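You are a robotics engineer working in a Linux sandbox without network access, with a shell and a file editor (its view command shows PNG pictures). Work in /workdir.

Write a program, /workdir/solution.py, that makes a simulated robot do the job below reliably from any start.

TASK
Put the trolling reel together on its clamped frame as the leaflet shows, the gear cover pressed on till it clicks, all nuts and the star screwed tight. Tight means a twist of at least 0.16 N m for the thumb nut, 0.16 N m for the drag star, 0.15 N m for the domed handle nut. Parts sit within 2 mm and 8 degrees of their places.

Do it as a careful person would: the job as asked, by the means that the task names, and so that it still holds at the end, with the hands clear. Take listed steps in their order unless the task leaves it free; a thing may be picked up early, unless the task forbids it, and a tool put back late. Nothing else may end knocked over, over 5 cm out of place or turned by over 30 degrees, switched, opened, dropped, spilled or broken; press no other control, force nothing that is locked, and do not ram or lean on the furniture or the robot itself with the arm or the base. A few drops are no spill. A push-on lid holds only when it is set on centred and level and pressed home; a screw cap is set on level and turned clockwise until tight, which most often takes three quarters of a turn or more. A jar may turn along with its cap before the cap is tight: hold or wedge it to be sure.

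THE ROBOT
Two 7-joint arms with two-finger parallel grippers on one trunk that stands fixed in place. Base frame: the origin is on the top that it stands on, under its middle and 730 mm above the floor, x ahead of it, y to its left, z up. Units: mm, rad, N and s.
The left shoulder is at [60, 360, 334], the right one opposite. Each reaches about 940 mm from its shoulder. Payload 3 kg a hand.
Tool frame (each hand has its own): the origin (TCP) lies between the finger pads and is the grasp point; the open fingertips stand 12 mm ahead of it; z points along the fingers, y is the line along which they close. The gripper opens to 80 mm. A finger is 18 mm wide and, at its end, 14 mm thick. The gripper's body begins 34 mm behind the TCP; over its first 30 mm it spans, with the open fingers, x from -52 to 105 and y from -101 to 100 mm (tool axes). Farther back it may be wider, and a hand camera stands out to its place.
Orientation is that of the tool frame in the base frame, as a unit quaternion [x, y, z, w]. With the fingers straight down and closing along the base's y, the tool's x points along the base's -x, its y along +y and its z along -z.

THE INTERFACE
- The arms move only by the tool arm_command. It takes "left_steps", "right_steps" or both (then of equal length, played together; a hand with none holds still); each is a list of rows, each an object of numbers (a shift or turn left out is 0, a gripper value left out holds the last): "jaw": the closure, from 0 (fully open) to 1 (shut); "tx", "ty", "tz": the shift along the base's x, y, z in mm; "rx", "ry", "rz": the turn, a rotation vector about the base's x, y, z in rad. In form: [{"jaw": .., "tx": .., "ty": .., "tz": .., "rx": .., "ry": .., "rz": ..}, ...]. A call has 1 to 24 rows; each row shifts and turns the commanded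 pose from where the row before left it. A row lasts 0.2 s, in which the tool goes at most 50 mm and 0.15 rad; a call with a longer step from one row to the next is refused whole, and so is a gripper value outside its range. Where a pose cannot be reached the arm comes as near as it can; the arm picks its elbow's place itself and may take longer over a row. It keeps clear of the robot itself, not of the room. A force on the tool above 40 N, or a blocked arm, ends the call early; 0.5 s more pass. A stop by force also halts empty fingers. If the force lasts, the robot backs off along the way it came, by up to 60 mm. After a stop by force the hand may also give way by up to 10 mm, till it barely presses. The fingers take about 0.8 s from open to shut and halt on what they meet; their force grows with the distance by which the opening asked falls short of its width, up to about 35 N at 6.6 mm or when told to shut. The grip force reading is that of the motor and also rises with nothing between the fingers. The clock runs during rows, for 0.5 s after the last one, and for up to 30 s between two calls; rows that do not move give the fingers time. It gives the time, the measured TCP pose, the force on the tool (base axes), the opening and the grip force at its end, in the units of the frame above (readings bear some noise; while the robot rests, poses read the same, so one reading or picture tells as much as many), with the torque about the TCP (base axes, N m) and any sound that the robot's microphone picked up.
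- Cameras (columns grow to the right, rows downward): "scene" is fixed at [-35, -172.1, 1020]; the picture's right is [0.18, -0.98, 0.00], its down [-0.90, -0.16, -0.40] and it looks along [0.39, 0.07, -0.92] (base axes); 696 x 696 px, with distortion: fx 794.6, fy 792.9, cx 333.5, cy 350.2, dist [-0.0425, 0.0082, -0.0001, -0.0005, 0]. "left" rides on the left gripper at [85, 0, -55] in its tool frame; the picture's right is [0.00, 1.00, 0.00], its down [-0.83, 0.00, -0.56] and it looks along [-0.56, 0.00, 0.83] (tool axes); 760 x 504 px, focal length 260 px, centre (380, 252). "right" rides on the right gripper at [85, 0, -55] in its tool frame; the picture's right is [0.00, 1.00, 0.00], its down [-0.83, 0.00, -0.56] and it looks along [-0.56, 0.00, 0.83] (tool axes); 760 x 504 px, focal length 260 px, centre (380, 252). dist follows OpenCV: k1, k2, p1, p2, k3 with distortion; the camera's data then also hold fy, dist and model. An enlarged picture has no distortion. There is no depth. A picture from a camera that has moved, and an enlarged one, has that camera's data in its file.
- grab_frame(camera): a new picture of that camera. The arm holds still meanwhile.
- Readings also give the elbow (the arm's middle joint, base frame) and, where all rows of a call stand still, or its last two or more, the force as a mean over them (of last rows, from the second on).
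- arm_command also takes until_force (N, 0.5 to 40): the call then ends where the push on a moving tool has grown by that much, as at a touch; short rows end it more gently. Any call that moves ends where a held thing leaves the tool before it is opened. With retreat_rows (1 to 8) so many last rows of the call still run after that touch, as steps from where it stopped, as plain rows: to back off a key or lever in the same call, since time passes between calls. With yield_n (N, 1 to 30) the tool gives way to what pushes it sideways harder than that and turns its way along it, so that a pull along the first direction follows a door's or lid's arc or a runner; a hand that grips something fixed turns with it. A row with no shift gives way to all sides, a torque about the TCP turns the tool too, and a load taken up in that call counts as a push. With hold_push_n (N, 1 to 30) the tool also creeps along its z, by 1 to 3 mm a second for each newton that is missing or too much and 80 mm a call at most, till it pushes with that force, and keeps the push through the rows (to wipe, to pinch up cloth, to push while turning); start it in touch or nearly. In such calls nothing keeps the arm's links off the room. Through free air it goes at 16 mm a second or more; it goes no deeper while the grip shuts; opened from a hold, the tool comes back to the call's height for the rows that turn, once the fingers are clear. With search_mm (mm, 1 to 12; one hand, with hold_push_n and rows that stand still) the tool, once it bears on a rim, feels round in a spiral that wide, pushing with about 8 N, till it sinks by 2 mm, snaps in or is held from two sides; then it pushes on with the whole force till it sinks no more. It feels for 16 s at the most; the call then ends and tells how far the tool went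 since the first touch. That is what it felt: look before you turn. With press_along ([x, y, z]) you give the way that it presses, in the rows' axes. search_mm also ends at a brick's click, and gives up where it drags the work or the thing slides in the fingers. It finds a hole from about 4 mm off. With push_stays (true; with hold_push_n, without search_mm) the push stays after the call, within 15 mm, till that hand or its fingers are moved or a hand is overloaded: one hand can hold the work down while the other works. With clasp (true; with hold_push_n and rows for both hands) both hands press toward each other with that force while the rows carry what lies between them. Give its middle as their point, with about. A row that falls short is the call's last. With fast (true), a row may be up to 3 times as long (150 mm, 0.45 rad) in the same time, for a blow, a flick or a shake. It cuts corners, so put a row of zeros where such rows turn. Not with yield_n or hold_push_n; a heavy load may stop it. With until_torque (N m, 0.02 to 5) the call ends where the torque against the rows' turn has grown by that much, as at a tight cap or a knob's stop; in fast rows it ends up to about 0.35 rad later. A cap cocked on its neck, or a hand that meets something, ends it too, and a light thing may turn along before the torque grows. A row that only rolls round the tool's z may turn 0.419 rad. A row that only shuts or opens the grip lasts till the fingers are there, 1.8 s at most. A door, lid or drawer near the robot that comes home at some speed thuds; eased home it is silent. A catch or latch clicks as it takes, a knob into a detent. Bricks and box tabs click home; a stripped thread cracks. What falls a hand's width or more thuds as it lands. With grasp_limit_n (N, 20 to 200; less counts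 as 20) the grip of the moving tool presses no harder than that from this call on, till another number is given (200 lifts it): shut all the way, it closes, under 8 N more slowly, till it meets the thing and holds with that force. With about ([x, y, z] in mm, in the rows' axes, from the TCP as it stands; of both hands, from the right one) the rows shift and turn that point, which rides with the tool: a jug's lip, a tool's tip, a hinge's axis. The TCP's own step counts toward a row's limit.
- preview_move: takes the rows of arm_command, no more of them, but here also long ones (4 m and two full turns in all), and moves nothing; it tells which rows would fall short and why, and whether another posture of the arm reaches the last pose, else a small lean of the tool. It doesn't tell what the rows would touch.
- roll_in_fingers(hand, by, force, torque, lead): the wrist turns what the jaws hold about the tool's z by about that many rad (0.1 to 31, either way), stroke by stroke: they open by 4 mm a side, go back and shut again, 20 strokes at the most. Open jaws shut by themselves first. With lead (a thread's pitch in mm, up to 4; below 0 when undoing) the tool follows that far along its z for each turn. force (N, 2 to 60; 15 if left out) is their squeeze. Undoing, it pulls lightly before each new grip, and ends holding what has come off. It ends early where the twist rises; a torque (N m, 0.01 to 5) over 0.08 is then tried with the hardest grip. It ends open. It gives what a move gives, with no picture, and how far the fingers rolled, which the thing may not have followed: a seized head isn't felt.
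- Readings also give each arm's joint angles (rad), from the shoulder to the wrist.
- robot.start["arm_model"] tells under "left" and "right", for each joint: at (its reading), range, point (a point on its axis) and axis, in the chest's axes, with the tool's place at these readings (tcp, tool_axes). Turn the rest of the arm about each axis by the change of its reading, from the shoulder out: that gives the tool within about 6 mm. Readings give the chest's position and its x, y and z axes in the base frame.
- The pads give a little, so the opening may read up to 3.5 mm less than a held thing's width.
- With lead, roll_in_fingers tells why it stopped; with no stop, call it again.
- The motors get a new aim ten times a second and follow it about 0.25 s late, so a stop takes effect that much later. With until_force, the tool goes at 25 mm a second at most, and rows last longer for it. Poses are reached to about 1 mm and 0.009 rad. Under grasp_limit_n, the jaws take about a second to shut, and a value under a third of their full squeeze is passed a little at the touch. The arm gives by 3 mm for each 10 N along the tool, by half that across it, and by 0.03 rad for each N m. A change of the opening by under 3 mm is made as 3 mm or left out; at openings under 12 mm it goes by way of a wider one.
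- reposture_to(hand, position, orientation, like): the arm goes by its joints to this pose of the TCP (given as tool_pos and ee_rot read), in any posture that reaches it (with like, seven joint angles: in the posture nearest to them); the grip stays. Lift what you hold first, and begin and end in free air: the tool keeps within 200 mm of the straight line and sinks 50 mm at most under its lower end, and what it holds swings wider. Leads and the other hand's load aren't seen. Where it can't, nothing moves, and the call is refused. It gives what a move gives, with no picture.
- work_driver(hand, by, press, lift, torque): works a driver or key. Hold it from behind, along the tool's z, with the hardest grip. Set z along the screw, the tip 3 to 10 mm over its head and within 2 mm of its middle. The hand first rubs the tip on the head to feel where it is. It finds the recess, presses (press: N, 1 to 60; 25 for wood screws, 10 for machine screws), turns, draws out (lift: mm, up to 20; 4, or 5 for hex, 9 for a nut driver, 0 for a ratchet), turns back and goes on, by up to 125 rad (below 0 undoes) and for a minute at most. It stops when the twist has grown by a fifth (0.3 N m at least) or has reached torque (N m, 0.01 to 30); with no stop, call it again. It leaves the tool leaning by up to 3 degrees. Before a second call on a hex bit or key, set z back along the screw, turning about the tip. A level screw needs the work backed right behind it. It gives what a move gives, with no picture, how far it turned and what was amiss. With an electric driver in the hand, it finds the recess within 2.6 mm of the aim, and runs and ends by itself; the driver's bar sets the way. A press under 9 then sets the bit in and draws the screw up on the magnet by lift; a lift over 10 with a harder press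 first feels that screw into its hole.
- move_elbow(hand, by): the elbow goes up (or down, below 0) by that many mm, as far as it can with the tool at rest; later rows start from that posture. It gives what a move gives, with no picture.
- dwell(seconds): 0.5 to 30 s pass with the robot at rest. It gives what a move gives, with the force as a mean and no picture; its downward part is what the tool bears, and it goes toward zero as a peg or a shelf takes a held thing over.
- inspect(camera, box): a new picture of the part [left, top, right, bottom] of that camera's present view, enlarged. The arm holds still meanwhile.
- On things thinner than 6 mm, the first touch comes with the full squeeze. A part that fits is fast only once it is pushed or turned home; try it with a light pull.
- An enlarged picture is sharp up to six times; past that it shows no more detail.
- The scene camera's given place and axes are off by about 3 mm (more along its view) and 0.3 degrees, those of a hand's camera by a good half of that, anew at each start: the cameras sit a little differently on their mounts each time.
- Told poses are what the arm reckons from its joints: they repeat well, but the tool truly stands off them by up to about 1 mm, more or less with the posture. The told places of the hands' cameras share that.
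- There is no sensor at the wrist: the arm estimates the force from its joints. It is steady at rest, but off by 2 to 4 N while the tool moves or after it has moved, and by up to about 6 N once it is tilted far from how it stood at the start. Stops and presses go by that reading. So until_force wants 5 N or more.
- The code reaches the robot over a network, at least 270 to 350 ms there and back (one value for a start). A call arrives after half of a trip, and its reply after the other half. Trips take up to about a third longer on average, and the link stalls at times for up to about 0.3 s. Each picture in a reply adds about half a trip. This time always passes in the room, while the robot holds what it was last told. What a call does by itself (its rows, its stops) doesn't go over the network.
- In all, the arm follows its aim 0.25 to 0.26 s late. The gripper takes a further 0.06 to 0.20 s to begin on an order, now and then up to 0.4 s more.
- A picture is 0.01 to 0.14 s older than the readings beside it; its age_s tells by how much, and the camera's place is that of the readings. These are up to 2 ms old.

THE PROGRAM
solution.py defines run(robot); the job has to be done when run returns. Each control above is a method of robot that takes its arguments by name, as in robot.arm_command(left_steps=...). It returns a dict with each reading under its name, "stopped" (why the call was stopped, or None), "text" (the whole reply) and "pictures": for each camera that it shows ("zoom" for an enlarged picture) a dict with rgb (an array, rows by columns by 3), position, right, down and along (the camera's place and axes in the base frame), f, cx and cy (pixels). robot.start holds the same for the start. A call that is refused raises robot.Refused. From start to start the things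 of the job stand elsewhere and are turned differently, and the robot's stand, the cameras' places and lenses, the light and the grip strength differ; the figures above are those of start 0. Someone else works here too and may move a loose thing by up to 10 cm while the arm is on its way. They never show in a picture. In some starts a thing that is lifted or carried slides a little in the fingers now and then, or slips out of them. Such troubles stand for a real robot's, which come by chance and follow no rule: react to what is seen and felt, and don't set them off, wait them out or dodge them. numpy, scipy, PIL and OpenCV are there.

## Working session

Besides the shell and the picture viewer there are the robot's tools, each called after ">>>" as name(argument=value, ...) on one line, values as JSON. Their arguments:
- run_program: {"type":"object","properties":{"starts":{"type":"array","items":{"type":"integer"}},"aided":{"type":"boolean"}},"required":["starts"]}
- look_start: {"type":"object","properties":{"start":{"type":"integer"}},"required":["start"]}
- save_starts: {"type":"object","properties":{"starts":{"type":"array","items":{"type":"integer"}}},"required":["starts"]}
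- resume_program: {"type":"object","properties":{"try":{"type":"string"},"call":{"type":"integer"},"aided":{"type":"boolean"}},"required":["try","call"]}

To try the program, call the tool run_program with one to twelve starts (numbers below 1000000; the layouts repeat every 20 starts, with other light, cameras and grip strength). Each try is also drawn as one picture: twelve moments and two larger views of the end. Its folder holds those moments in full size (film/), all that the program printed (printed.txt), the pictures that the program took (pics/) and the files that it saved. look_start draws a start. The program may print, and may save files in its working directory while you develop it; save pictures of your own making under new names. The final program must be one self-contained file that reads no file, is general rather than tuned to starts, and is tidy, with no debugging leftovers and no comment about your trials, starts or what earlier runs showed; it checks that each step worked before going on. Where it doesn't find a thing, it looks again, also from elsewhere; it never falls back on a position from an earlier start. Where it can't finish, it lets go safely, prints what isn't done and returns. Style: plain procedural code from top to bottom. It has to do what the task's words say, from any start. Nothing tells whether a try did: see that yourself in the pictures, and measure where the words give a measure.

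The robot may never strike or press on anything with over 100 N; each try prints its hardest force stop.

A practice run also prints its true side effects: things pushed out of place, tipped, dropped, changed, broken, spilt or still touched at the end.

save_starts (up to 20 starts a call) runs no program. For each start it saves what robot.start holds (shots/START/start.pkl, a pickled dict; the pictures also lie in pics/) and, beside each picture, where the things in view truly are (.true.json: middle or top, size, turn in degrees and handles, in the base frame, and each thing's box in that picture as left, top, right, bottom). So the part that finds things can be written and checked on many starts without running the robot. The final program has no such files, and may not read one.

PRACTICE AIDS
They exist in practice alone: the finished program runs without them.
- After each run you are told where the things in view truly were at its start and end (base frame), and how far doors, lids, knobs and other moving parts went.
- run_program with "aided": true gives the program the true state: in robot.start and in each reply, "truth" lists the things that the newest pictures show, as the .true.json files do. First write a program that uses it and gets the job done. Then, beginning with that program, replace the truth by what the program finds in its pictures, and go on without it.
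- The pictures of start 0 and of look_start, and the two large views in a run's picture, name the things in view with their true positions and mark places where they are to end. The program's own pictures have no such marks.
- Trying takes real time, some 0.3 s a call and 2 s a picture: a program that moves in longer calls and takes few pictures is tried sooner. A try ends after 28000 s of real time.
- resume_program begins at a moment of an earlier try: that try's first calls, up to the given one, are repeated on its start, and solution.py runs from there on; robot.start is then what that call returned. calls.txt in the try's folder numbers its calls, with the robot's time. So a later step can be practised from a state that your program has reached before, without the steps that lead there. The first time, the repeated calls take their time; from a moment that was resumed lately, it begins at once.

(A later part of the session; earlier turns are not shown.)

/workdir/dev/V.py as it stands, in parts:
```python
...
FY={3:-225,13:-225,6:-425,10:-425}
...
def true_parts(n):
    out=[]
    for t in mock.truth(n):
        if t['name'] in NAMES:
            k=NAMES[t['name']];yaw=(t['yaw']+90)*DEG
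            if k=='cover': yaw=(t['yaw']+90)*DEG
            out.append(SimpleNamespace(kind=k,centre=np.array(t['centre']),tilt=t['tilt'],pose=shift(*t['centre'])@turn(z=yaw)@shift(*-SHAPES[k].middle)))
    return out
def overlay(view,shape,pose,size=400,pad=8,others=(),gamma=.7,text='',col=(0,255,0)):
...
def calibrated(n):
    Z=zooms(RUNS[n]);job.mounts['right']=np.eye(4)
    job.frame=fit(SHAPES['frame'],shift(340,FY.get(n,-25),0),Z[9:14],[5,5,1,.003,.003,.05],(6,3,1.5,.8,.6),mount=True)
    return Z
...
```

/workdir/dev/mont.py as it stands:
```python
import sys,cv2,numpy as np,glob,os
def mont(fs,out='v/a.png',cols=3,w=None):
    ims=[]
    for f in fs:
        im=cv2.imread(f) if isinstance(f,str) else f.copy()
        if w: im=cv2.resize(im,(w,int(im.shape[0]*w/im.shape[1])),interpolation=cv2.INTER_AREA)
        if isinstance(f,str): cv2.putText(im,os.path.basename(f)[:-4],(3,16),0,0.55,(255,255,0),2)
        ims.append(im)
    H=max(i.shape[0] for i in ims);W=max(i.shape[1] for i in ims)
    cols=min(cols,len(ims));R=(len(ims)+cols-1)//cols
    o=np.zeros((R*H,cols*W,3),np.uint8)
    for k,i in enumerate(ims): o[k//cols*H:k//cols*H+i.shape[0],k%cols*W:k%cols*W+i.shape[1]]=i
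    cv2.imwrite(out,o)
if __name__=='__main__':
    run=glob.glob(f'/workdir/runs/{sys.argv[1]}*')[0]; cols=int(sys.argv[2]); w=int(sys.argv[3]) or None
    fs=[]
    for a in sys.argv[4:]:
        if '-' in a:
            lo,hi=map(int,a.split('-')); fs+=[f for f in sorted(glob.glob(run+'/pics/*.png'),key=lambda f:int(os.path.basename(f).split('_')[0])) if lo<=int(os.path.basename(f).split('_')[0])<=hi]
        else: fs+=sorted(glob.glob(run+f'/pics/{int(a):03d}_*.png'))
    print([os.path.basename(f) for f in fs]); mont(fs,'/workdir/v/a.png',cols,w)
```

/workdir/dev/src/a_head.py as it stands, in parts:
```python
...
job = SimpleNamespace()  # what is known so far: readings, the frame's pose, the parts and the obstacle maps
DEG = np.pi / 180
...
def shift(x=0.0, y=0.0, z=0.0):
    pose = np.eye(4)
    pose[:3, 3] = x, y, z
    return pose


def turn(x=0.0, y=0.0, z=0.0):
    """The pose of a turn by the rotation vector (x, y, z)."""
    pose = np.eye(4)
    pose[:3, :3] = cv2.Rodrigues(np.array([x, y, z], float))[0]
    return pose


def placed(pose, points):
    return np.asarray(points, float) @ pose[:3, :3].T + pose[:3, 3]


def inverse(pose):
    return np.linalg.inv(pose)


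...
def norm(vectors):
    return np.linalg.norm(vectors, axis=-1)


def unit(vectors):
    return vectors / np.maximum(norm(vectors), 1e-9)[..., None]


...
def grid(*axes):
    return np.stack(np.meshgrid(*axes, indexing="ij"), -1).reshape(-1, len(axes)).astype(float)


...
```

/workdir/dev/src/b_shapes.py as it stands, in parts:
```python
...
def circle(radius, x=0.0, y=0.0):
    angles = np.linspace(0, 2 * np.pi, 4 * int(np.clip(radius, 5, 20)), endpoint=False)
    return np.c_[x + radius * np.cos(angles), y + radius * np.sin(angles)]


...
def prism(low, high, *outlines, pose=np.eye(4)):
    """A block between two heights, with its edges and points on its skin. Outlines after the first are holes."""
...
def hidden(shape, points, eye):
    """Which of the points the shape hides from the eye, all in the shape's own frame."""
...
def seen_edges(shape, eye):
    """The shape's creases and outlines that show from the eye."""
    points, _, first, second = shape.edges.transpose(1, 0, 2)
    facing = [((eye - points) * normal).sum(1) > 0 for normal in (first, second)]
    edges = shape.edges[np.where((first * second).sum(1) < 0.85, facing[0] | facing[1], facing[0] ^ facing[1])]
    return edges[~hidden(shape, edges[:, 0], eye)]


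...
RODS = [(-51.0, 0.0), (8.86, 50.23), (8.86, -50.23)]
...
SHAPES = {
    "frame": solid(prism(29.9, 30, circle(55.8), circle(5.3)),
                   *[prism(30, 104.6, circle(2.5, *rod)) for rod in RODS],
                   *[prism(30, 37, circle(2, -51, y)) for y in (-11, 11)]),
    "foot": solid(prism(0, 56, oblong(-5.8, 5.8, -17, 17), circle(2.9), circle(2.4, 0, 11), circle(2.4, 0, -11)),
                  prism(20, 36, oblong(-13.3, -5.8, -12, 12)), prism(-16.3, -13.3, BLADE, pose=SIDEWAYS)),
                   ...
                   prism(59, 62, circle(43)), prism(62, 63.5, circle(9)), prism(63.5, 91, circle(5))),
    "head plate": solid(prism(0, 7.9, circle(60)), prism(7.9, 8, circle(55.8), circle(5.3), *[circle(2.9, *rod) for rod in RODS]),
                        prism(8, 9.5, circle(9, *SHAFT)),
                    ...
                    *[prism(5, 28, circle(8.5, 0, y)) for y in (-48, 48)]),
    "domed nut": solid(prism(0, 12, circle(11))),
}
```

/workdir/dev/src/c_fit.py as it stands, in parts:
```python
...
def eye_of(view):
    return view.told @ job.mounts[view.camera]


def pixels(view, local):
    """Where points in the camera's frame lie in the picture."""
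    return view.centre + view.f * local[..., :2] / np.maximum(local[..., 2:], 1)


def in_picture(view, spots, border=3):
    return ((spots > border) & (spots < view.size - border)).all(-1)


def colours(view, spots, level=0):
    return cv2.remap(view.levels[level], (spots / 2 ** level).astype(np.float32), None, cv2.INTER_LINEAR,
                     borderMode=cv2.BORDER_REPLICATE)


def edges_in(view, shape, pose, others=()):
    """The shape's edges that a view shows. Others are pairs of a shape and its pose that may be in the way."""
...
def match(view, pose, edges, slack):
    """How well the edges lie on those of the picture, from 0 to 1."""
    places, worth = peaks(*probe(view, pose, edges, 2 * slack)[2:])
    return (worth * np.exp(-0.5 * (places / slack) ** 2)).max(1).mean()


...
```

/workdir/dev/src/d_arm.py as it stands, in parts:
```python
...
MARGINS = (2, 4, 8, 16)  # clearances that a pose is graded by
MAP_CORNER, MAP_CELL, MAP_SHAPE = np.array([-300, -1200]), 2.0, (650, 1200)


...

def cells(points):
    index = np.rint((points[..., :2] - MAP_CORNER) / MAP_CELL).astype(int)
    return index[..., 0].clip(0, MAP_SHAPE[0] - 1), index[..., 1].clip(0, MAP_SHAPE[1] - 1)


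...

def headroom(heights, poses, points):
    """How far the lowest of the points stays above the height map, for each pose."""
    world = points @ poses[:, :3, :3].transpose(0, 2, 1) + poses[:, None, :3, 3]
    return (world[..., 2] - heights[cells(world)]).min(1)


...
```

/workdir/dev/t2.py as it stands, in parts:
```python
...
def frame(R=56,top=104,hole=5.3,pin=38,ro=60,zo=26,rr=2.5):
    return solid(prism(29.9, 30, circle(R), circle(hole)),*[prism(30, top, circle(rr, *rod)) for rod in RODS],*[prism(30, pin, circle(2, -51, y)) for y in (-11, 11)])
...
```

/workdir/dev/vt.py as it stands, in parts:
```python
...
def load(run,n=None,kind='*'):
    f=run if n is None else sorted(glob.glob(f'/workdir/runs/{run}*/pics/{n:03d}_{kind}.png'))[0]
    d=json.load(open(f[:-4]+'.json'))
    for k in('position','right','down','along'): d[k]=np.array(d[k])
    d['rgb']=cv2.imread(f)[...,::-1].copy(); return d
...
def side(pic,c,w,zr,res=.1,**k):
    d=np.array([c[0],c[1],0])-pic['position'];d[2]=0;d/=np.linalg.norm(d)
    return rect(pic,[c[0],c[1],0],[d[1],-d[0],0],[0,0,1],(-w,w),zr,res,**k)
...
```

View /workdir/v/a.png

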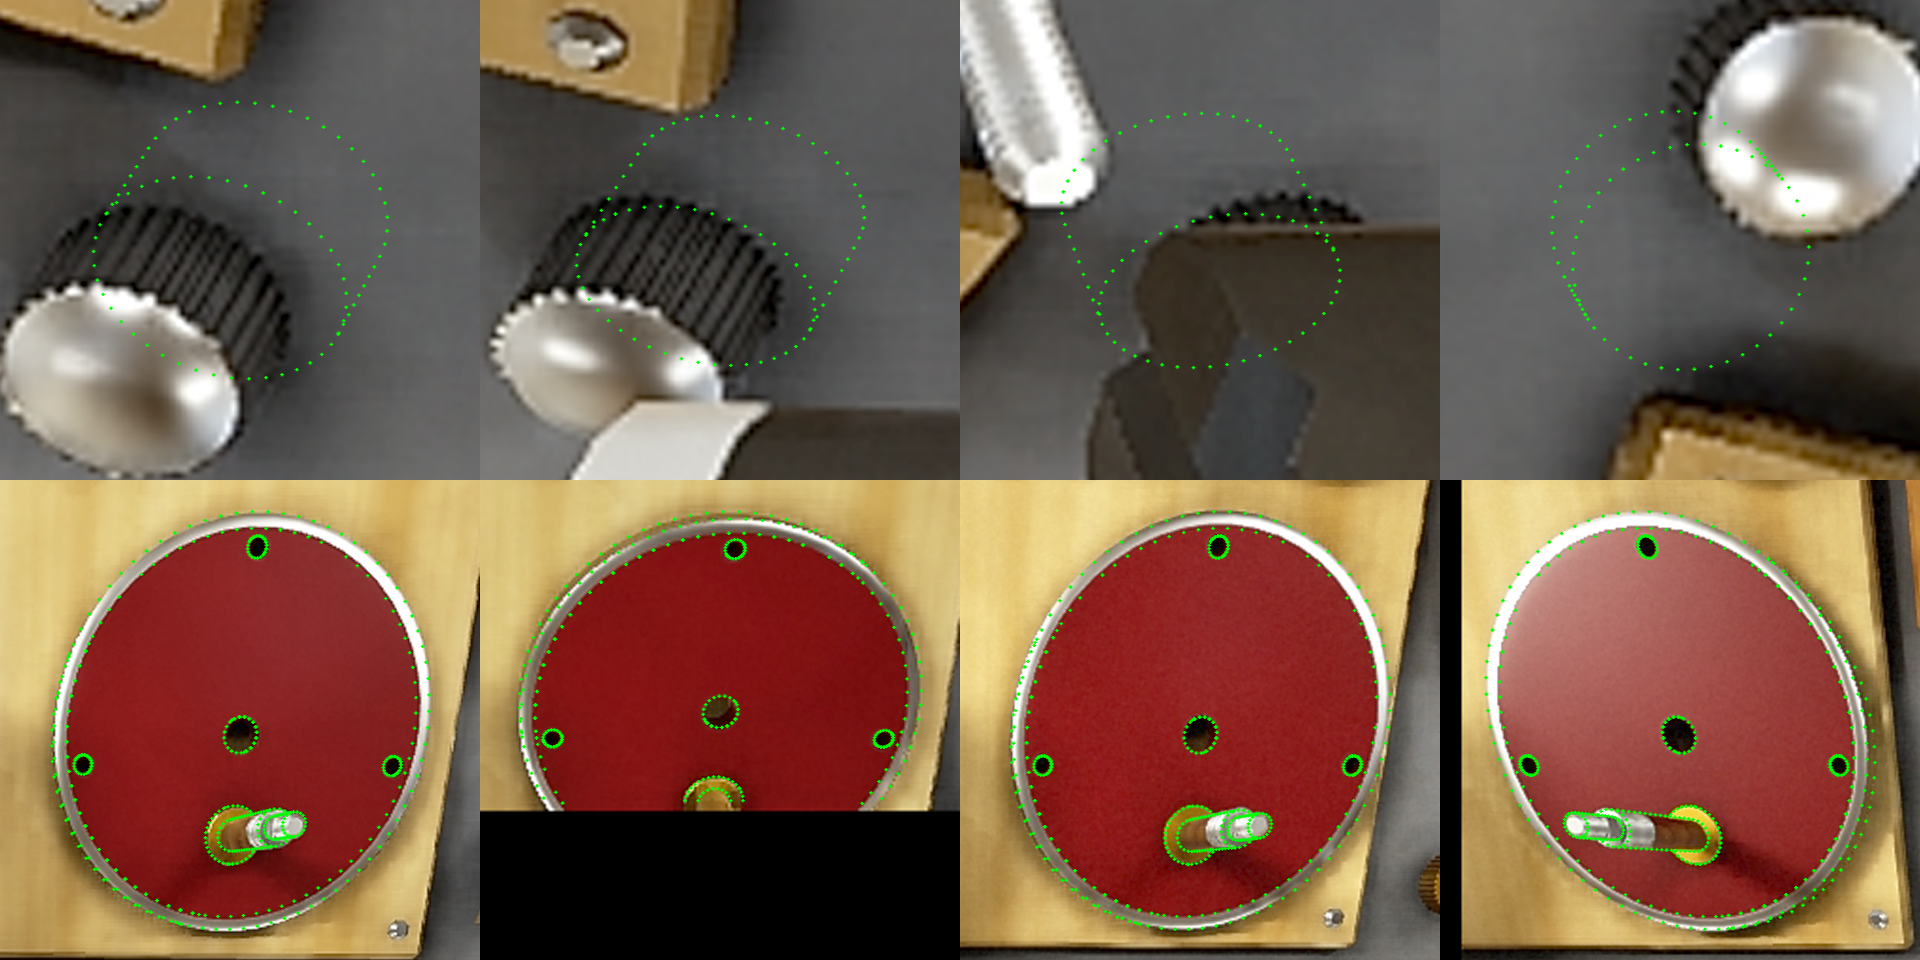

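```bash
cd /workdir/dev; python3 - <<'E'
s=open('src/b_shapes.py').read()
s=s.replace('''prism(0, 7.9, circle(60)), prism(7.9, 8, circle(55.8), circle(5.3), *[circle(2.9, *rod) for rod in RODS]),''','''prism(3, 5, circle(60)), prism(0, 8, circle(55.8), circle(5.3), *[circle(2.9, *rod) for rod in RODS]),''')
s=s.replace('prism(0, 12, circle(11))','prism(0, 13.5, circle(10.7))')
s+='''COUNTS = {"pillar": 2, "thumb nut": 3}
TEETH = {"main gear": 42, "pinion": 14}
# The turn about its own axis after which a part looks the same again, and the turns that lay it on its side.
PERIODS = {"foot": 360, "head plate": 360, "cover": 360, "star": 60, "handle": 180}
LYING = {"foot": (90, -90), "handle": (90,), "pillar": (90,), "thumb nut": (90,), "pinion": (90,), "sleeve": (90,),
         "domed nut": (90,)}
'''
open('src/b_shapes.py','w').write(s)
E
cat > src/c_find.py <<'E'


# ---------------------------------------------------------------------------------------------------- finding parts

CELL, LEVEL, WAYS = 2.0, 4.0, 6  # the edge volume's cell, the step between its levels and its number of directions


def flattened(view, corner, size, cell, height=0.0):
    """The view as it would lie on a level plane, with x down the rows, and where it covers that plane."""
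    into = inverse(eye_of(view)) @ shift(*corner, height)
    lens = np.array([[view.f, 0, view.centre[0]], [0, view.f, view.centre[1]], [0, 0, 1]])
    warp = lens @ np.c_[cell * into[:3, 1], cell * into[:3, 0], into[:3, 3]]
    level = int(np.clip(np.log2(cell * view.f / eye_of(view)[2, 3]), 0, 3))
    warp[:2] /= 2 ** level
    source, how = view.levels[level], cv2.INTER_LINEAR | cv2.WARP_INVERSE_MAP
    covered = cv2.warpPerspective(np.ones(source.shape[:2], np.uint8), warp, tuple(size[::-1]), flags=how)
    return cv2.warpPerspective(source, warp, tuple(size[::-1]), flags=how, borderMode=cv2.BORDER_REPLICATE), covered


def edge_volume(views, corner, size, levels):
    """For each level, direction and cell: how well the views agree that an edge runs there."""
    layers, border = [], 90
    for view in views:
        eye, start = eye_of(view)[:3, 3], corner - border
        flat, covered = flattened(view, start, 2 * size + 2 * border, CELL / 2)
        flat = cv2.GaussianBlur(BRIGHTNESS[flat], (0, 0), 0.6)
        slopes = [cv2.Sobel(flat, -1, *order) / 4 for order in ((0, 1), (1, 0))]
        xx, xy, yy = [np.einsum("ijk,ijk->ij", slopes[a], slopes[b]) for a, b in ((0, 0), (0, 1), (1, 1))]
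        strengths = [np.sqrt(np.abs(xx * np.sin(way) ** 2 - xy * np.sin(2 * way) + yy * np.cos(way) ** 2))
                     for way in np.linspace(0, np.pi, WAYS, endpoint=False, dtype=np.float32)]
        away = norm(start + CELL * grid(*map(np.arange, size + border)) - eye[:2]).reshape(size + border) / eye[2]
        weight = 255 * cv2.erode(covered, np.ones((5, 5)))[::2, ::2] / (1 + away ** 2) ** 3
        maps = [(strengths[way] - strengths[way - WAYS // 2]).clip(0) ** 2 for way in range(WAYS)]
        maps = [cv2.dilate(square / (square + 0.18 ** 2), np.ones((3, 3)))[::2, ::2] * weight for square in maps]
        layers.append((eye, np.array([*maps, weight]).astype(np.uint8)))
    volume = np.zeros((levels, WAYS, *size), np.uint8)
    for level in range(levels):
        total = np.zeros((WAYS + 1, *size), np.float32)
        for eye, maps in layers:
            scale = eye[2] / max(eye[2] - level * LEVEL, 1)
            offset = ((scale - 1) * (corner - eye[:2]) + border) / CELL
            warp = np.array([[scale, 0, offset[1]], [0, scale, offset[0]]])
            for summed, source in zip(total, maps):
                summed += cv2.warpAffine(source, warp, tuple(size[::-1]), flags=cv2.INTER_LINEAR | cv2.WARP_INVERSE_MAP)
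        volume[level] = 255 * total[:-1] / (total[-1] + 5)
    return volume


def rests(kind):
    """The ways a part may rest on the plane z = 0 with its middle over the origin, in groups of all its turns."""
    shape = SHAPES[kind]
    step = min(20 * DEG, 4 / shape.radius)
    for lean in (0, *LYING.get(kind, ())):
        period = (360 if lean and kind in ("foot", "handle") else 180 if lean else PERIODS.get(kind, 1)) * DEG
        pose = turn(y=lean * DEG) @ shift(*-shape.middle)
        pose[2, 3] -= placed(pose, shape.skin)[:, 2].min()
        yield [turn(z=yaw) @ pose for yaw in np.linspace(0, period, int(np.ceil(period / step)), endpoint=False)]


def hunches(kind, volume, corner, floors, count):
    """The poses in which the part's edges, as seen from above, find most support in the volume."""
    shape, size = SHAPES[kind], np.array(volume.shape[2:])
    pad = int(shape.radius / CELL) + 2
    for poses in rests(kind):
        edges = seen_edges(shape, placed(inverse(poses[0]), [1, 1, 300]))
        edges = edges[np.abs(edges[:, 1] @ poses[0][2, :3]) < 0.5]
        edges = edges[np.linspace(0, len(edges) - 1, min(len(edges), 64)).astype(int)]
        poses = [shift(z=floor) @ pose for pose in poses for floor in floors]
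        best, which = np.zeros(size, np.uint16), np.zeros(size, np.uint16)
        for number, pose in enumerate(poses):
            along = edges[:, 1] @ pose[:3, :3].T
            ways = np.rint(np.arctan2(along[:, 1], along[:, 0]) / np.pi * WAYS).astype(int) % WAYS
            total = np.zeros(size + 2 * pad, np.uint16)
            for (x, y, level), way in zip(np.rint(placed(pose, edges[:, 0]) / [CELL, CELL, LEVEL]).astype(int), ways):
                total[pad - x:pad - x + size[0], pad - y:pad - y + size[1]] += volume[min(level, len(volume) - 1), way]
            total = total[pad:-pad, pad:-pad]
            which[total > best] = number
            best = np.maximum(best, total)
        for _ in range(count):
            spot = np.unravel_index(best.argmax(), best.shape)
            yield shift(*(corner + CELL * np.array(spot))) @ poses[which[spot]], best[spot] / 255 / len(edges)
            cv2.circle(best, (int(spot[1]), int(spot[0])), 5, 0, -1)
E
cat > t6.py <<'E'
from V import *
for n in map(int,sys.argv[1:]):
    Z=calibrated(n);t=time.time()
    corner=np.array([10,FY.get(n,-25)-380.]);size=np.array([310,360])
    vol=edge_volume(Z[:9],corner,size,27);t1=time.time()
    T=true_parts(n);out=[]
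    for k in list(SHAPES)[1:]:
        H=list(hunches(k,vol,corner,(0,8,16),10));c=np.array([placed(h[0],SHAPES[k].middle) for h in H]);sc=np.array([h[1] for h in H])
        o=np.argsort(-sc);c=c[o];sc=sc[o]
        for p in T:
            if p.kind==k:
                d=norm((c-p.centre)[:,:2]);i=np.argmax(d<7) if (d<7).any() else -1
                r=int((sc[:i]>sc[i]).sum());out.append(f"{k[:7]}{'*' if p.tilt else ''}:{i if i<0 else r}({sc[i]:.2f})")
    print(n,'%.1f %.1f'%(t1-t,time.time()-t1),' '.join(out))
cv2.imwrite('/workdir/v/a.png',cv2.resize(np.hstack([vol[l].max(0) for l in(3,6)]),None,fx=2,fy=2))
E
python3 t6.py 9 2 11 19 6
```

```text
9 3.1 6.9 foot:8(0.72) pillar:-1(0.71) pillar:19(0.71) spool:0(0.83) head pl:0(0.89) thumb n*:0(0.89) thumb n:1(0.88) thumb n:2(0.86) main ge:0(0.65) pinion:0(0.87) black w:0(0.92) steel w:1(0.81) sleeve:2(0.86) cover:0(0.67) star:0(0.85) handle:0(0.77)
2 3.5 6.1 foot:5(0.72) pillar:-1(0.71) pillar:15(0.73) spool:0(0.83) head pl:0(0.90) thumb n:1(0.83) thumb n:5(0.79) thumb n:0(0.89) main ge:0(0.61) pinion:8(0.80) black w:0(0.92) steel w:1(0.79) sleeve:1(0.89) cover:0(0.72) star:0(0.88) handle*:0(0.87)
11 2.7 5.5 foot*:2(0.78) pillar:16(0.71) pillar:19(0.70) spool:0(0.78) head pl:0(0.89) thumb n:0(0.90) thumb n:6(0.79) thumb n:15(0.73) main ge:0(0.62) pinion:11(0.74) black w:0(0.92) steel w:1(0.79) sleeve:0(0.93) cover:0(0.81) star:0(0.85) handle:0(0.78)
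19 3.2 5.7 foot:-1(0.53) pillar:11(0.71) pillar:16(0.69) spool*:0(0.65) head pl:0(0.88) thumb n:11(0.74) thumb n:14(0.71) thumb n:6(0.78) main ge:3(0.52) pinion:10(0.68) black w:0(0.90) steel w:1(0.78) sleeve*:0(0.93) cover:0(0.84) star:0(0.82) handle:0(0.83)
6 3.2 5.6 foot:6(0.71) pillar:14(0.71) pillar:17(0.70) spool:0(0.80) head pl:0(0.87) thumb n:18(0.69) thumb n:12(0.76) thumb n:0(0.94) main ge:0(0.63) pinion:2(0.80) black w:0(0.88) steel w:1(0.80) sleeve:1(0.91) cover:0(0.69) star:0(0.87) handle:0(0.69)
```

View /workdir/v/a.png

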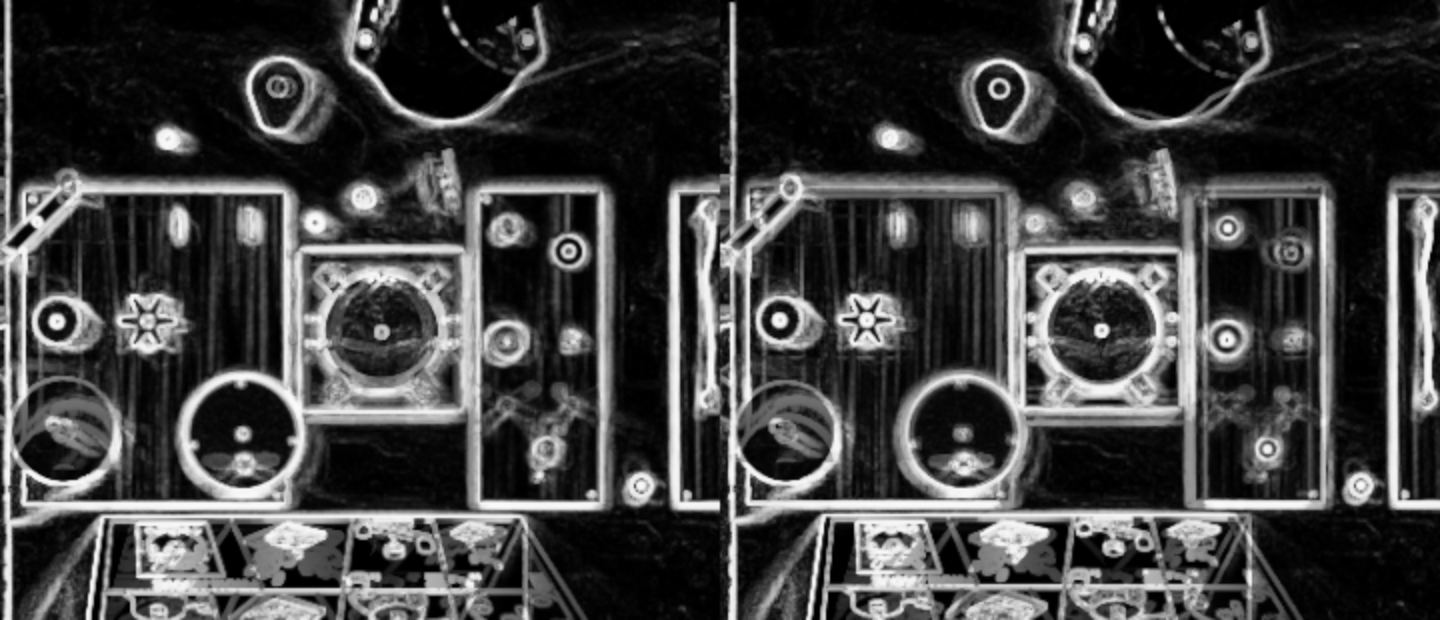

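```bash
cd /workdir/dev; python3 - <<'E'
s=open('src/c_find.py').read()
s=s.replace('''        maps = [(strengths[way] - strengths[way - WAYS // 2]).clip(0) ** 2 for way in range(WAYS)]
''','''        maps = [(strength - strengths[way - WAYS // 2] - cv2.GaussianBlur(strength, (0, 0), 2.5) / 2).clip(0) ** 2
                for way, strength in enumerate(strengths)]
''')
s=s.replace("square + 0.18 ** 2","square + 0.12 ** 2")
s=s.replace("def hunches(kind, volume, corner, floors, count):","def hunches(kind, volume, corner, vacant, floors, count):")
s=s.replace("        for _ in range(count):\n            spot","        best *= vacant\n        for _ in range(count):\n            spot")
open('src/c_find.py','w').write(s)
s=open('src/d_arm.py').read()
s=s.replace('''MAP_CORNER, MAP_CELL, MAP_SHAPE = np.array([-300, -1200]), 2.0, (650, 1200)
''','')
a=s.index('def cells(points):');b=s.index('def headroom(')
s=s[:a]+s[b:]
open('src/d_arm.py','w').write(s)
E
cat > src/b_smap.py <<'E'


# ---------------------------------------------------------------------------------------------------- the workplace

MAP_CORNER, MAP_CELL, MAP_SHAPE = np.array([-300, -1200]), 2.0, (650, 1200)
# The furniture round the frame, in the frame's axes: left, right, front, back and height of each block.
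FURNITURE = [(-140, 172, 102, 225, 8), (-140, 170, -353, -91, 8), (-140, 172, 302, 900, 8),  # boards
             (-130, 150, 318, 900, 40), (-10, 900, -900, -405, 180),  # the neighbour's things and the bench
             (-80, 80, -80, 80, 22), (-122, -92, -131, -123, 16), (-122, -92, -207, -199, 16)]  # frame's base, ribs
# Round fixtures: place, radius and height of the pegs, the spool's stand and the frame's clamps.
PEGS = [(-10, -235, 4, 26), (-10, -322, 4, 26), (10, 125, 4, 28), (10, 190, 4, 28), (145, 165, 3, 20), (75, 125, 3, 20),
        (75, 190, 3, 20), (110, -305, 20, 20), *[(x, y, 16, 42) for x in (-49, 49) for y in (-49, 49)]]
LEAFLETS = [(-276, 150), (440, 900)]  # each leans away from its foot, between two sides
LEAFLET_FOOT, LEAFLET_SLOPE, LEAFLET_TOP = 184, 1.73, 275


def cells(points):
    index = np.rint((points[..., :2] - MAP_CORNER) / MAP_CELL).astype(int)
    return index[..., 0].clip(0, MAP_SHAPE[0] - 1), index[..., 1].clip(0, MAP_SHAPE[1] - 1)


def widened(heights, margin):
    size = 2 * round(margin / MAP_CELL) + 1
    return cv2.dilate(heights, cv2.getStructuringElement(cv2.MORPH_ELLIPSE, (size, size)))


def fixture_map():
    """The height of all that stands fixed: the robot's own post and feet, and the furniture round the frame."""
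    spots = (MAP_CORNER + MAP_CELL * grid(*map(np.arange, MAP_SHAPE))).reshape(*MAP_SHAPE, 2)
    x, y = np.moveaxis((spots - job.frame[:2, 3]) @ job.frame[:2, :2], 2, 0)
    heights = np.zeros(MAP_SHAPE, np.float32)

    def raise_to(height, where):
        np.maximum(heights, np.where(where, height, 0), out=heights, casting="unsafe")

    for left, right, front, back, height in FURNITURE:
        raise_to(height, (x > left) & (x < right) & (y > front) & (y < back))
    for peg_x, peg_y, radius, height in PEGS:
        raise_to(height, np.hypot(x - peg_x, y - peg_y) < radius)
    for front, back in LEAFLETS:
        raise_to(np.minimum((x - LEAFLET_FOOT) * LEAFLET_SLOPE, LEAFLET_TOP), (y > front) & (y < back))
    x, y = spots[..., 0], np.abs(spots[..., 1])
    raise_to(108, (norm(spots) < 52) | ((np.abs(x) < 72) & (y < 29)))
    raise_to(900, (x < -10) & (y < 30))
    raise_to(420, (np.hypot(x - 60, y - 360) < 72) | ((x < 50) & (np.abs(y - 360) < 98)))
    return heights
E
cat > t6.py <<'E'
from V import *
for n in map(int,sys.argv[1:]):
    Z=calibrated(n);t=time.time()
    corner=np.array([10,FY.get(n,-25)-380.]);size=np.array([310,360])
    vol=edge_volume(Z[:9],corner,size,27);t1=time.time()
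    F=fixture_map();vac=F[cells(corner+CELL*grid(*map(np.arange,size)))].reshape(size)<21
    vac=cv2.morphologyEx(vac.astype(np.uint8),cv2.MORPH_CLOSE,np.ones((7,7)))
    T=true_parts(n);out=[]
    for k in list(SHAPES)[1:]:
        H=list(hunches(k,vol,corner,vac,(0,8,16),15));c=np.array([placed(h[0],SHAPES[k].middle) for h in H]);sc=np.array([h[1] for h in H])
        for p in T:
            if p.kind==k:
                d=norm((c-p.centre)[:,:2]);ii=np.nonzero((d<7)&((np.arange(len(d))>=15)==(p.tilt>45)))[0]
                i=ii[0]%15 if len(ii) else -1
                if i>=COUNTS.get(k,1) or i<0: out.append(f"{k[:7]}{'*' if p.tilt else ''}:{i}({sc[ii[0]] if len(ii) else 0:.2f})")
    print(n,'%.1f %.1f'%(t1-t,time.time()-t1),' '.join(out))
cv2.imwrite('/workdir/v/a.png',cv2.resize(np.hstack([vol[l].max(0)//(2-vac) for l in(3,16)]),None,fx=2,fy=2))
E
python3 t6.py 9 2 11 19 3 5 10 12 13 16 17 18 1 6
```

```text
9 3.6 6.5 pillar:2(0.64) sleeve:1(0.78)
2 4.3 8.8 pillar:2(0.66) sleeve:1(0.83)
11 3.2 9.7 thumb n:3(0.67) pinion:1(0.63)
19 4.5 7.6 foot:2(0.59) thumb n:3(0.64) main ge:1(0.46)
3 4.4 6.7 pillar:3(0.64) pillar:5(0.58) sleeve:1(0.77)
5 3.7 6.1 thumb n:3(0.65)
10 3.7 5.4 pillar:2(0.63) domed n:3(0.85)
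12 3.5 6.1 pillar:2(0.64) sleeve:1(0.79)
13 3.9 7.3 pillar:2(0.61) main ge:1(0.47)
16 2.8 6.5 pillar:2(0.66) sleeve*:1(0.76) domed n:1(0.91)
17 2.8 7.4 
18 2.7 6.9 pillar:2(0.65) sleeve:1(0.82)
1 3.5 5.7 pillar:2(0.66) thumb n:3(0.68) thumb n:5(0.56) sleeve:1(0.83)
6 3.7 4.7 pillar:3(0.63) thumb n:4(0.64)
```

View /workdir/v/a.png

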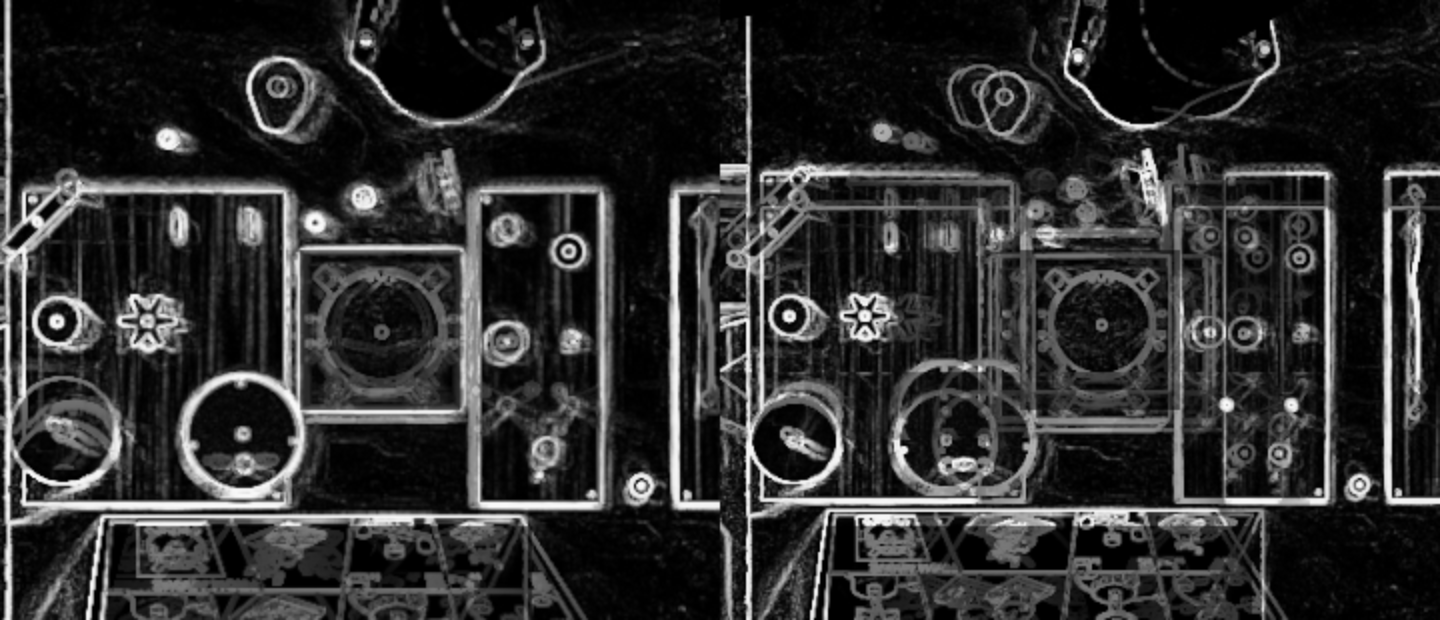

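```bash
cd /workdir/dev; cat >> src/c_find.py <<'E'


def best_views(views, point, count):
    """The views that show the point largest and most nearly from above."""
    def merit(view):
        local = placed(inverse(eye_of(view)), point)
        upward = unit(eye_of(view)[:3, 3] - point)[2]
        return (local[2] > 0 and in_picture(view, pixels(view, local), 8)) * upward * view.f / norm(local)

    return [view for view in sorted(views, key=merit)[:-count - 1:-1] if merit(view) > 0]


def agreement(kind, pose, views, slack, others=()):
    """How well the part in this pose matches the views. Views that show more of it count for more."""
    shown = [(view, edges_in(view, SHAPES[kind], pose, others)) for view in views]
    total = sum(len(edges) * match(view, pose, edges, slack) for view, edges in shown if len(edges) > 5)
    return total / (1 + sum(len(edges) for _, edges in shown))


def refined(kind, pose, views, spread, reaches, others=(), axes=np.eye(3)):
    """Fits a part coarsely, brings its teeth into step and fits it finely."""
    pose = fit(SHAPES[kind], pose, views, spread, reaches[:1], others, axes)
    if kind in TEETH:
        pose = max((pose @ turn(z=step * np.pi / 2 / TEETH[kind]) for step in range(4)),
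                   key=lambda tried: agreement(kind, tried, views, 0.3, others))
    return fit(SHAPES[kind], pose, views, spread, reaches[1:], others, axes)


def tint(kind, pose, view):
    """The middle colour of the part's upper side in a view."""
    shape, eye = SHAPES[kind], eye_of(view)
    points = shape.skin[::1 + len(shape.skin) // 400]
    for viewpoint in (eye[:3, 3], pose[:3, 3] + [0, 0, 500]):
        points = points[~hidden(shape, points, placed(inverse(pose), viewpoint))]
    points = points[norm(points[:, None] - shape.edges[:, 0]).min(1) > 0.7]
    spots = pixels(view, placed(inverse(eye) @ pose, points))
    return np.median(colours(view, spots[None])[0], axis=0)
E
cat > t7.py <<'E'
from V import *
import pickle
rows=[]
for n in map(int,sys.argv[2:]):
    Z=calibrated(n);t=time.time()
    corner=np.array([10,FY.get(n,-25)-380.]);size=np.array([310,360])
    vol=edge_volume(Z[:9],corner,size,27);t1=time.time()
    F=fixture_map();vac=F[cells(corner+CELL*grid(*map(np.arange,size)))].reshape(size)<21
    vac=cv2.morphologyEx(vac.astype(np.uint8),cv2.MORPH_CLOSE,np.ones((7,7)))
    T=true_parts(n)
    for k in list(SHAPES)[1:]:
        for h,s0 in hunches(k,vol,corner,vac,(0,8,16),COUNTS.get(k,1)+4):
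            c=placed(h,SHAPES[k].middle);vs=best_views(Z[:14],c,4)
            if not vs: continue
            q=refined(k,h,vs,[3,3,3,.1,.1,.1],(4,2,1.2));c=placed(q,SHAPES[k].middle)
            near=min(T,key=lambda p:norm(p.centre-c))
            rows.append(dict(n=n,kind=k,pose=q,s0=s0,s=agreement(k,q,vs,.5),each=[agreement(k,q,[v],.5) for v in vs],tint=[tint(k,q,v) for v in vs],c=c,near=near.kind,d=norm(near.centre-c),tilt=np.arccos(np.clip(q[2,2],-1,1))/DEG,ttilt=near.tilt))
    print(n,'%.1f'%(time.time()-t))
pickle.dump(rows,open(f'/tmp/rows{sys.argv[1]}.pkl','wb'))
E
export OMP_NUM_THREADS=1; python3 t7.py a 9 2 11 19 3 5 10 2>&1 | tail -3 & python3 t7.py b 12 13 16 17 18 1 6 2>&1 | tail -3; wait
cat > t8.py <<'E'
from V import *
import pickle
R=sum([pickle.load(open(f'/tmp/rows{c}.pkl','rb')) for c in 'ab'],[])
for k in list(SHAPES)[1:]:
    good={};bad=[]
    for r in R:
        if r['kind']!=k: continue
        if r['near']==k and r['d']<5 and abs(min(r['tilt'],180-r['tilt'])-min(r['ttilt'],180-r['ttilt']))<20:
            key=(r['n'],*np.round(r['c'][:2]/20))
            if key not in good or good[key]['s']<r['s']: good[key]=r
        else: bad.append(r)
    g=sorted(r['s'] for r in good.values());bad.sort(key=lambda r:-r['s'])
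    print(k,len(g),np.array(g[:4]+g[-1:]),'| bad',' '.join(f"{r['s']:.2f}:{r['n']}{r['near'][:5] if r['d']<25 else '-'}{'L' if r['tilt']>45 else ''}" for r in bad[:9]))
    t=np.array([c for r in good.values() for c in r['tint']]).reshape(-1,3)
    if len(t): print('     warm',np.percentile((t[:,0]-t[:,2])/(t[:,0]+t[:,2]+10),[0,10,50,90,100]),'bright',np.percentile(t.max(1),[0,10,50,90,100]))
E
python3 t8.py
```

```text
                     ^^^^^^^^^^^^^^^^^^^^^^^^^^^^^^^^
cv2.error: OpenCV(4.12.0) /io/opencv/modules/imgproc/src/imgwarp.cpp:1703: error: (-215:Assertion failed) !_map1.empty() in function 'remap'

                     ^^^^^^^^^^^^^^^^^^^^^^^^^^^^^^^^
cv2.error: OpenCV(4.12.0) /io/opencv/modules/imgproc/src/imgwarp.cpp:1703: error: (-215:Assertion failed) !_map1.empty() in function 'remap'
Traceback (most recent call last):
  File "/workdir/dev/t8.py", line 3, in <module>
    R=sum([pickle.load(open(f'/tmp/rows{c}.pkl','rb')) for c in 'ab'],[])
                       ~~~~^^^^^^^^^^^^^^^^^^^^^^^^^^
FileNotFoundError: [Errno 2] No such file or directory: '/tmp/rowsa.pkl'
```

```bash
cd /workdir/dev; python3 - <<'E'
s=open('src/c_find.py').read()
a=s.index('def tint(')
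s=s[:a]+'''def tint(kind, pose, view):
    """The middle colour of the part in a view."""
    points = placed(inverse(eye_of(view)) @ pose, SHAPES[kind].skin)
    return np.median(colours(view, pixels(view, points)[None])[0], axis=0)
'''
open('src/c_find.py','w').write(s)
E
export OMP_NUM_THREADS=1; python3 t7.py a 9 2 11 19 3 5 10 2>&1 | tail -2 & python3 t7.py b 12 13 16 17 18 1 6 2>&1 | tail -2; wait; python3 t8.py
```

```text
5 13.4
10 15.1
1 15.3
6 15.3
foot 12 [0.33 0.39 0.47 0.52 0.67] | bad 0.70:11footL 0.59:16- 0.57:9- 0.48:13- 0.48:10- 0.47:11-L 0.47:1- 0.47:17- 0.47:16-
     warm [-0.    0.04  0.12  0.4   0.44] bright [ 52.   66.7  87.  137.6 178. ]
pillar 28 [0.31 0.33 0.35 0.37 0.7 ] | bad 0.65:12-L 0.63:9-L 0.59:2-L 0.51:12-L 0.48:9- 0.47:2star 0.46:5foot 0.46:10- 0.45:12-
     warm [0.1  0.43 0.46 0.5  0.54] bright [130.  144.2 168.  192.8 203. ]
spool 14 [0.35 0.47 0.52 0.57 0.75] | bad 0.31:17- 0.29:16- 0.29:13- 0.27:12- 0.27:9- 0.25:16- 0.25:11- 0.24:13- 0.23:17-
     warm [0.   0.03 0.13 0.2  0.62] bright [ 73.   85.7 132.  181.1 254. ]
head plate 14 [0.51 0.55 0.59 0.6  0.69] | bad 0.36:11- 0.36:16- 0.35:17- 0.34:11head  0.33:2head  0.33:16head  0.33:17head  0.32:11head  0.32:12head 
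     warm [0.4  0.5  0.74 0.81 0.82] bright [ 81.   90.4 110.  125.  143. ]
thumb nut 39 [0.35 0.38 0.39 0.45 0.74] | bad 0.65:16- 0.64:6thumb 0.56:17-L 0.55:10- 0.54:9-L 0.53:11-L 0.51:16domed 0.50:11-L 0.47:11-L
     warm [0.02 0.57 0.8  0.84 0.87] bright [ 48.   63.8 101.5 189.4 252. ]
main gear 14 [0.25 0.33 0.34 0.34 0.48] | bad 0.29:17- 0.26:11- 0.24:17- 0.24:9- 0.22:17- 0.21:12- 0.21:10- 0.20:11- 0.20:18-
     warm [0.02 0.84 0.85 0.86 0.87] bright [ 72.   92.8 116.  138.6 204. ]
pinion 9 [0.19 0.2  0.29 0.31 0.63] | bad 0.89:9pinio 0.83:16pinio 0.50:9thumbL 0.41:11pinio 0.40:9-L 0.39:17-L 0.39:17-L 0.36:12-L 0.36:16-L
     warm [-0.05  0.01  0.06  0.12  0.18] bright [ 28.   32.1  58.5 119.8 206. ]
black washer 14 [0.61 0.62 0.64 0.69 0.8 ] | bad 0.47:2steel 0.38:17- 0.37:11steel 0.37:12steel 0.35:13steel 0.34:13- 0.33:17steel 0.32:5steel 0.32:9steel
     warm [0.02 0.04 0.1  0.15 0.21] bright [23.  25.  30.5 37.  41. ]
steel washer 14 [0.45 0.53 0.54 0.58 0.76] | bad 0.52:13black 0.47:3black 0.45:18black 0.42:17black 0.41:16black 0.40:12black 0.40:9black 0.39:1black 0.39:11black
     warm [-0.    0.02  0.07  0.14  0.23] bright [ 87.   110.75 152.   199.   254.  ]
sleeve 14 [0.43 0.55 0.59 0.65 0.82] | bad 0.62:1-L 0.54:3-L 0.50:16pinio 0.50:9pinio 0.47:11sleevL 0.45:11- 0.45:9thumb 0.45:16- 0.45:9thumbL
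     warm [0.04 0.07 0.17 0.25 0.39] bright [ 87.  119.  167.  194.8 236. ]
cover 14 [0.48 0.51 0.56 0.58 0.86] | bad 0.68:13cover 0.51:13cover 0.51:10cover 0.50:11cover 0.49:11cover 0.48:2cover 0.48:17cover 0.48:10cover 0.44:2cover
     warm [0.   0.04 0.09 0.15 0.19] bright [  6.    7.   14.   50.6 143. ]
star 13 [0.52 0.57 0.58 0.62 0.72] | bad 0.35:1star 0.34:11- 0.31:17- 0.31:2- 0.26:3- 0.25:5- 0.25:6main  0.24:9pinio 0.22:16sleev
     warm [0.06 0.18 0.89 0.91 0.92] bright [ 69. 102. 146. 254. 254.]
handle 14 [0.44 0.48 0.5  0.52 0.63] | bad 0.60:12-L 0.52:10-L 0.51:16-L 0.48:12-L 0.48:11-L 0.48:5-L 0.47:16-L 0.47:17- 0.47:12-L
     warm [0.03 0.06 0.17 0.28 0.45] bright [ 8.  12.5 24.5 72.  92. ]
domed nut 2 [0.59 0.69 0.69] | bad 0.74:12- 0.69:6thumb 0.69:16thumb 0.68:9- 0.67:13thumb 0.66:12thumb 0.65:17thumb 0.65:3- 0.64:17thumb
     warm [0.09 0.11 0.15 0.24 0.31] bright [ 84.5   90.25 126.   149.25 152.  ]
```

```bash
cd /workdir/dev; cat > t9.py <<'E'
from V import *
import pickle
R=sum([pickle.load(open(f'/tmp/rows{c}.pkl','rb')) for c in 'ab'],[])
sel=[]
for k in sys.argv[1].split(','):
    good={};bad=[]
    for r in R:
        if r['kind']!=k: continue
        if r['near']==k and r['d']<5 and abs(min(r['tilt'],180-r['tilt'])-min(r['ttilt'],180-r['ttilt']))<20:
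            key=(r['n'],*np.round(r['c'][:2]/20))
            if key not in good or good[key]['s']<r['s']: good[key]=r
        else: bad.append(r)
    sel+=[('T',r) for r in (sorted(good.values(),key=lambda r:r['s'])*3)[:3]]+[('F',r) for r in sorted(bad,key=lambda r:-r['s'])[:5]]
ims={}
for n in {r['n'] for _,r in sel}:
    Z=calibrated(n)
    for i,(t,r) in enumerate(sel):
        if r['n']==n: ims[i]=overlay(best_views(Z[:14],r['c'],4)[0],SHAPES[r['kind']],r['pose'],240,text=f"{t} {n} {r['s']:.2f} v{len(r['each'])} t{r['tilt']:.0f} z{r['c'][2]:.0f}")
mont([ims[i] for i in sorted(ims)],'/workdir/v/a.png',8)
E
python3 t9.py 'foot,pillar,thumb nut,pinion,sleeve,handle'
```

```text
(no output)
```

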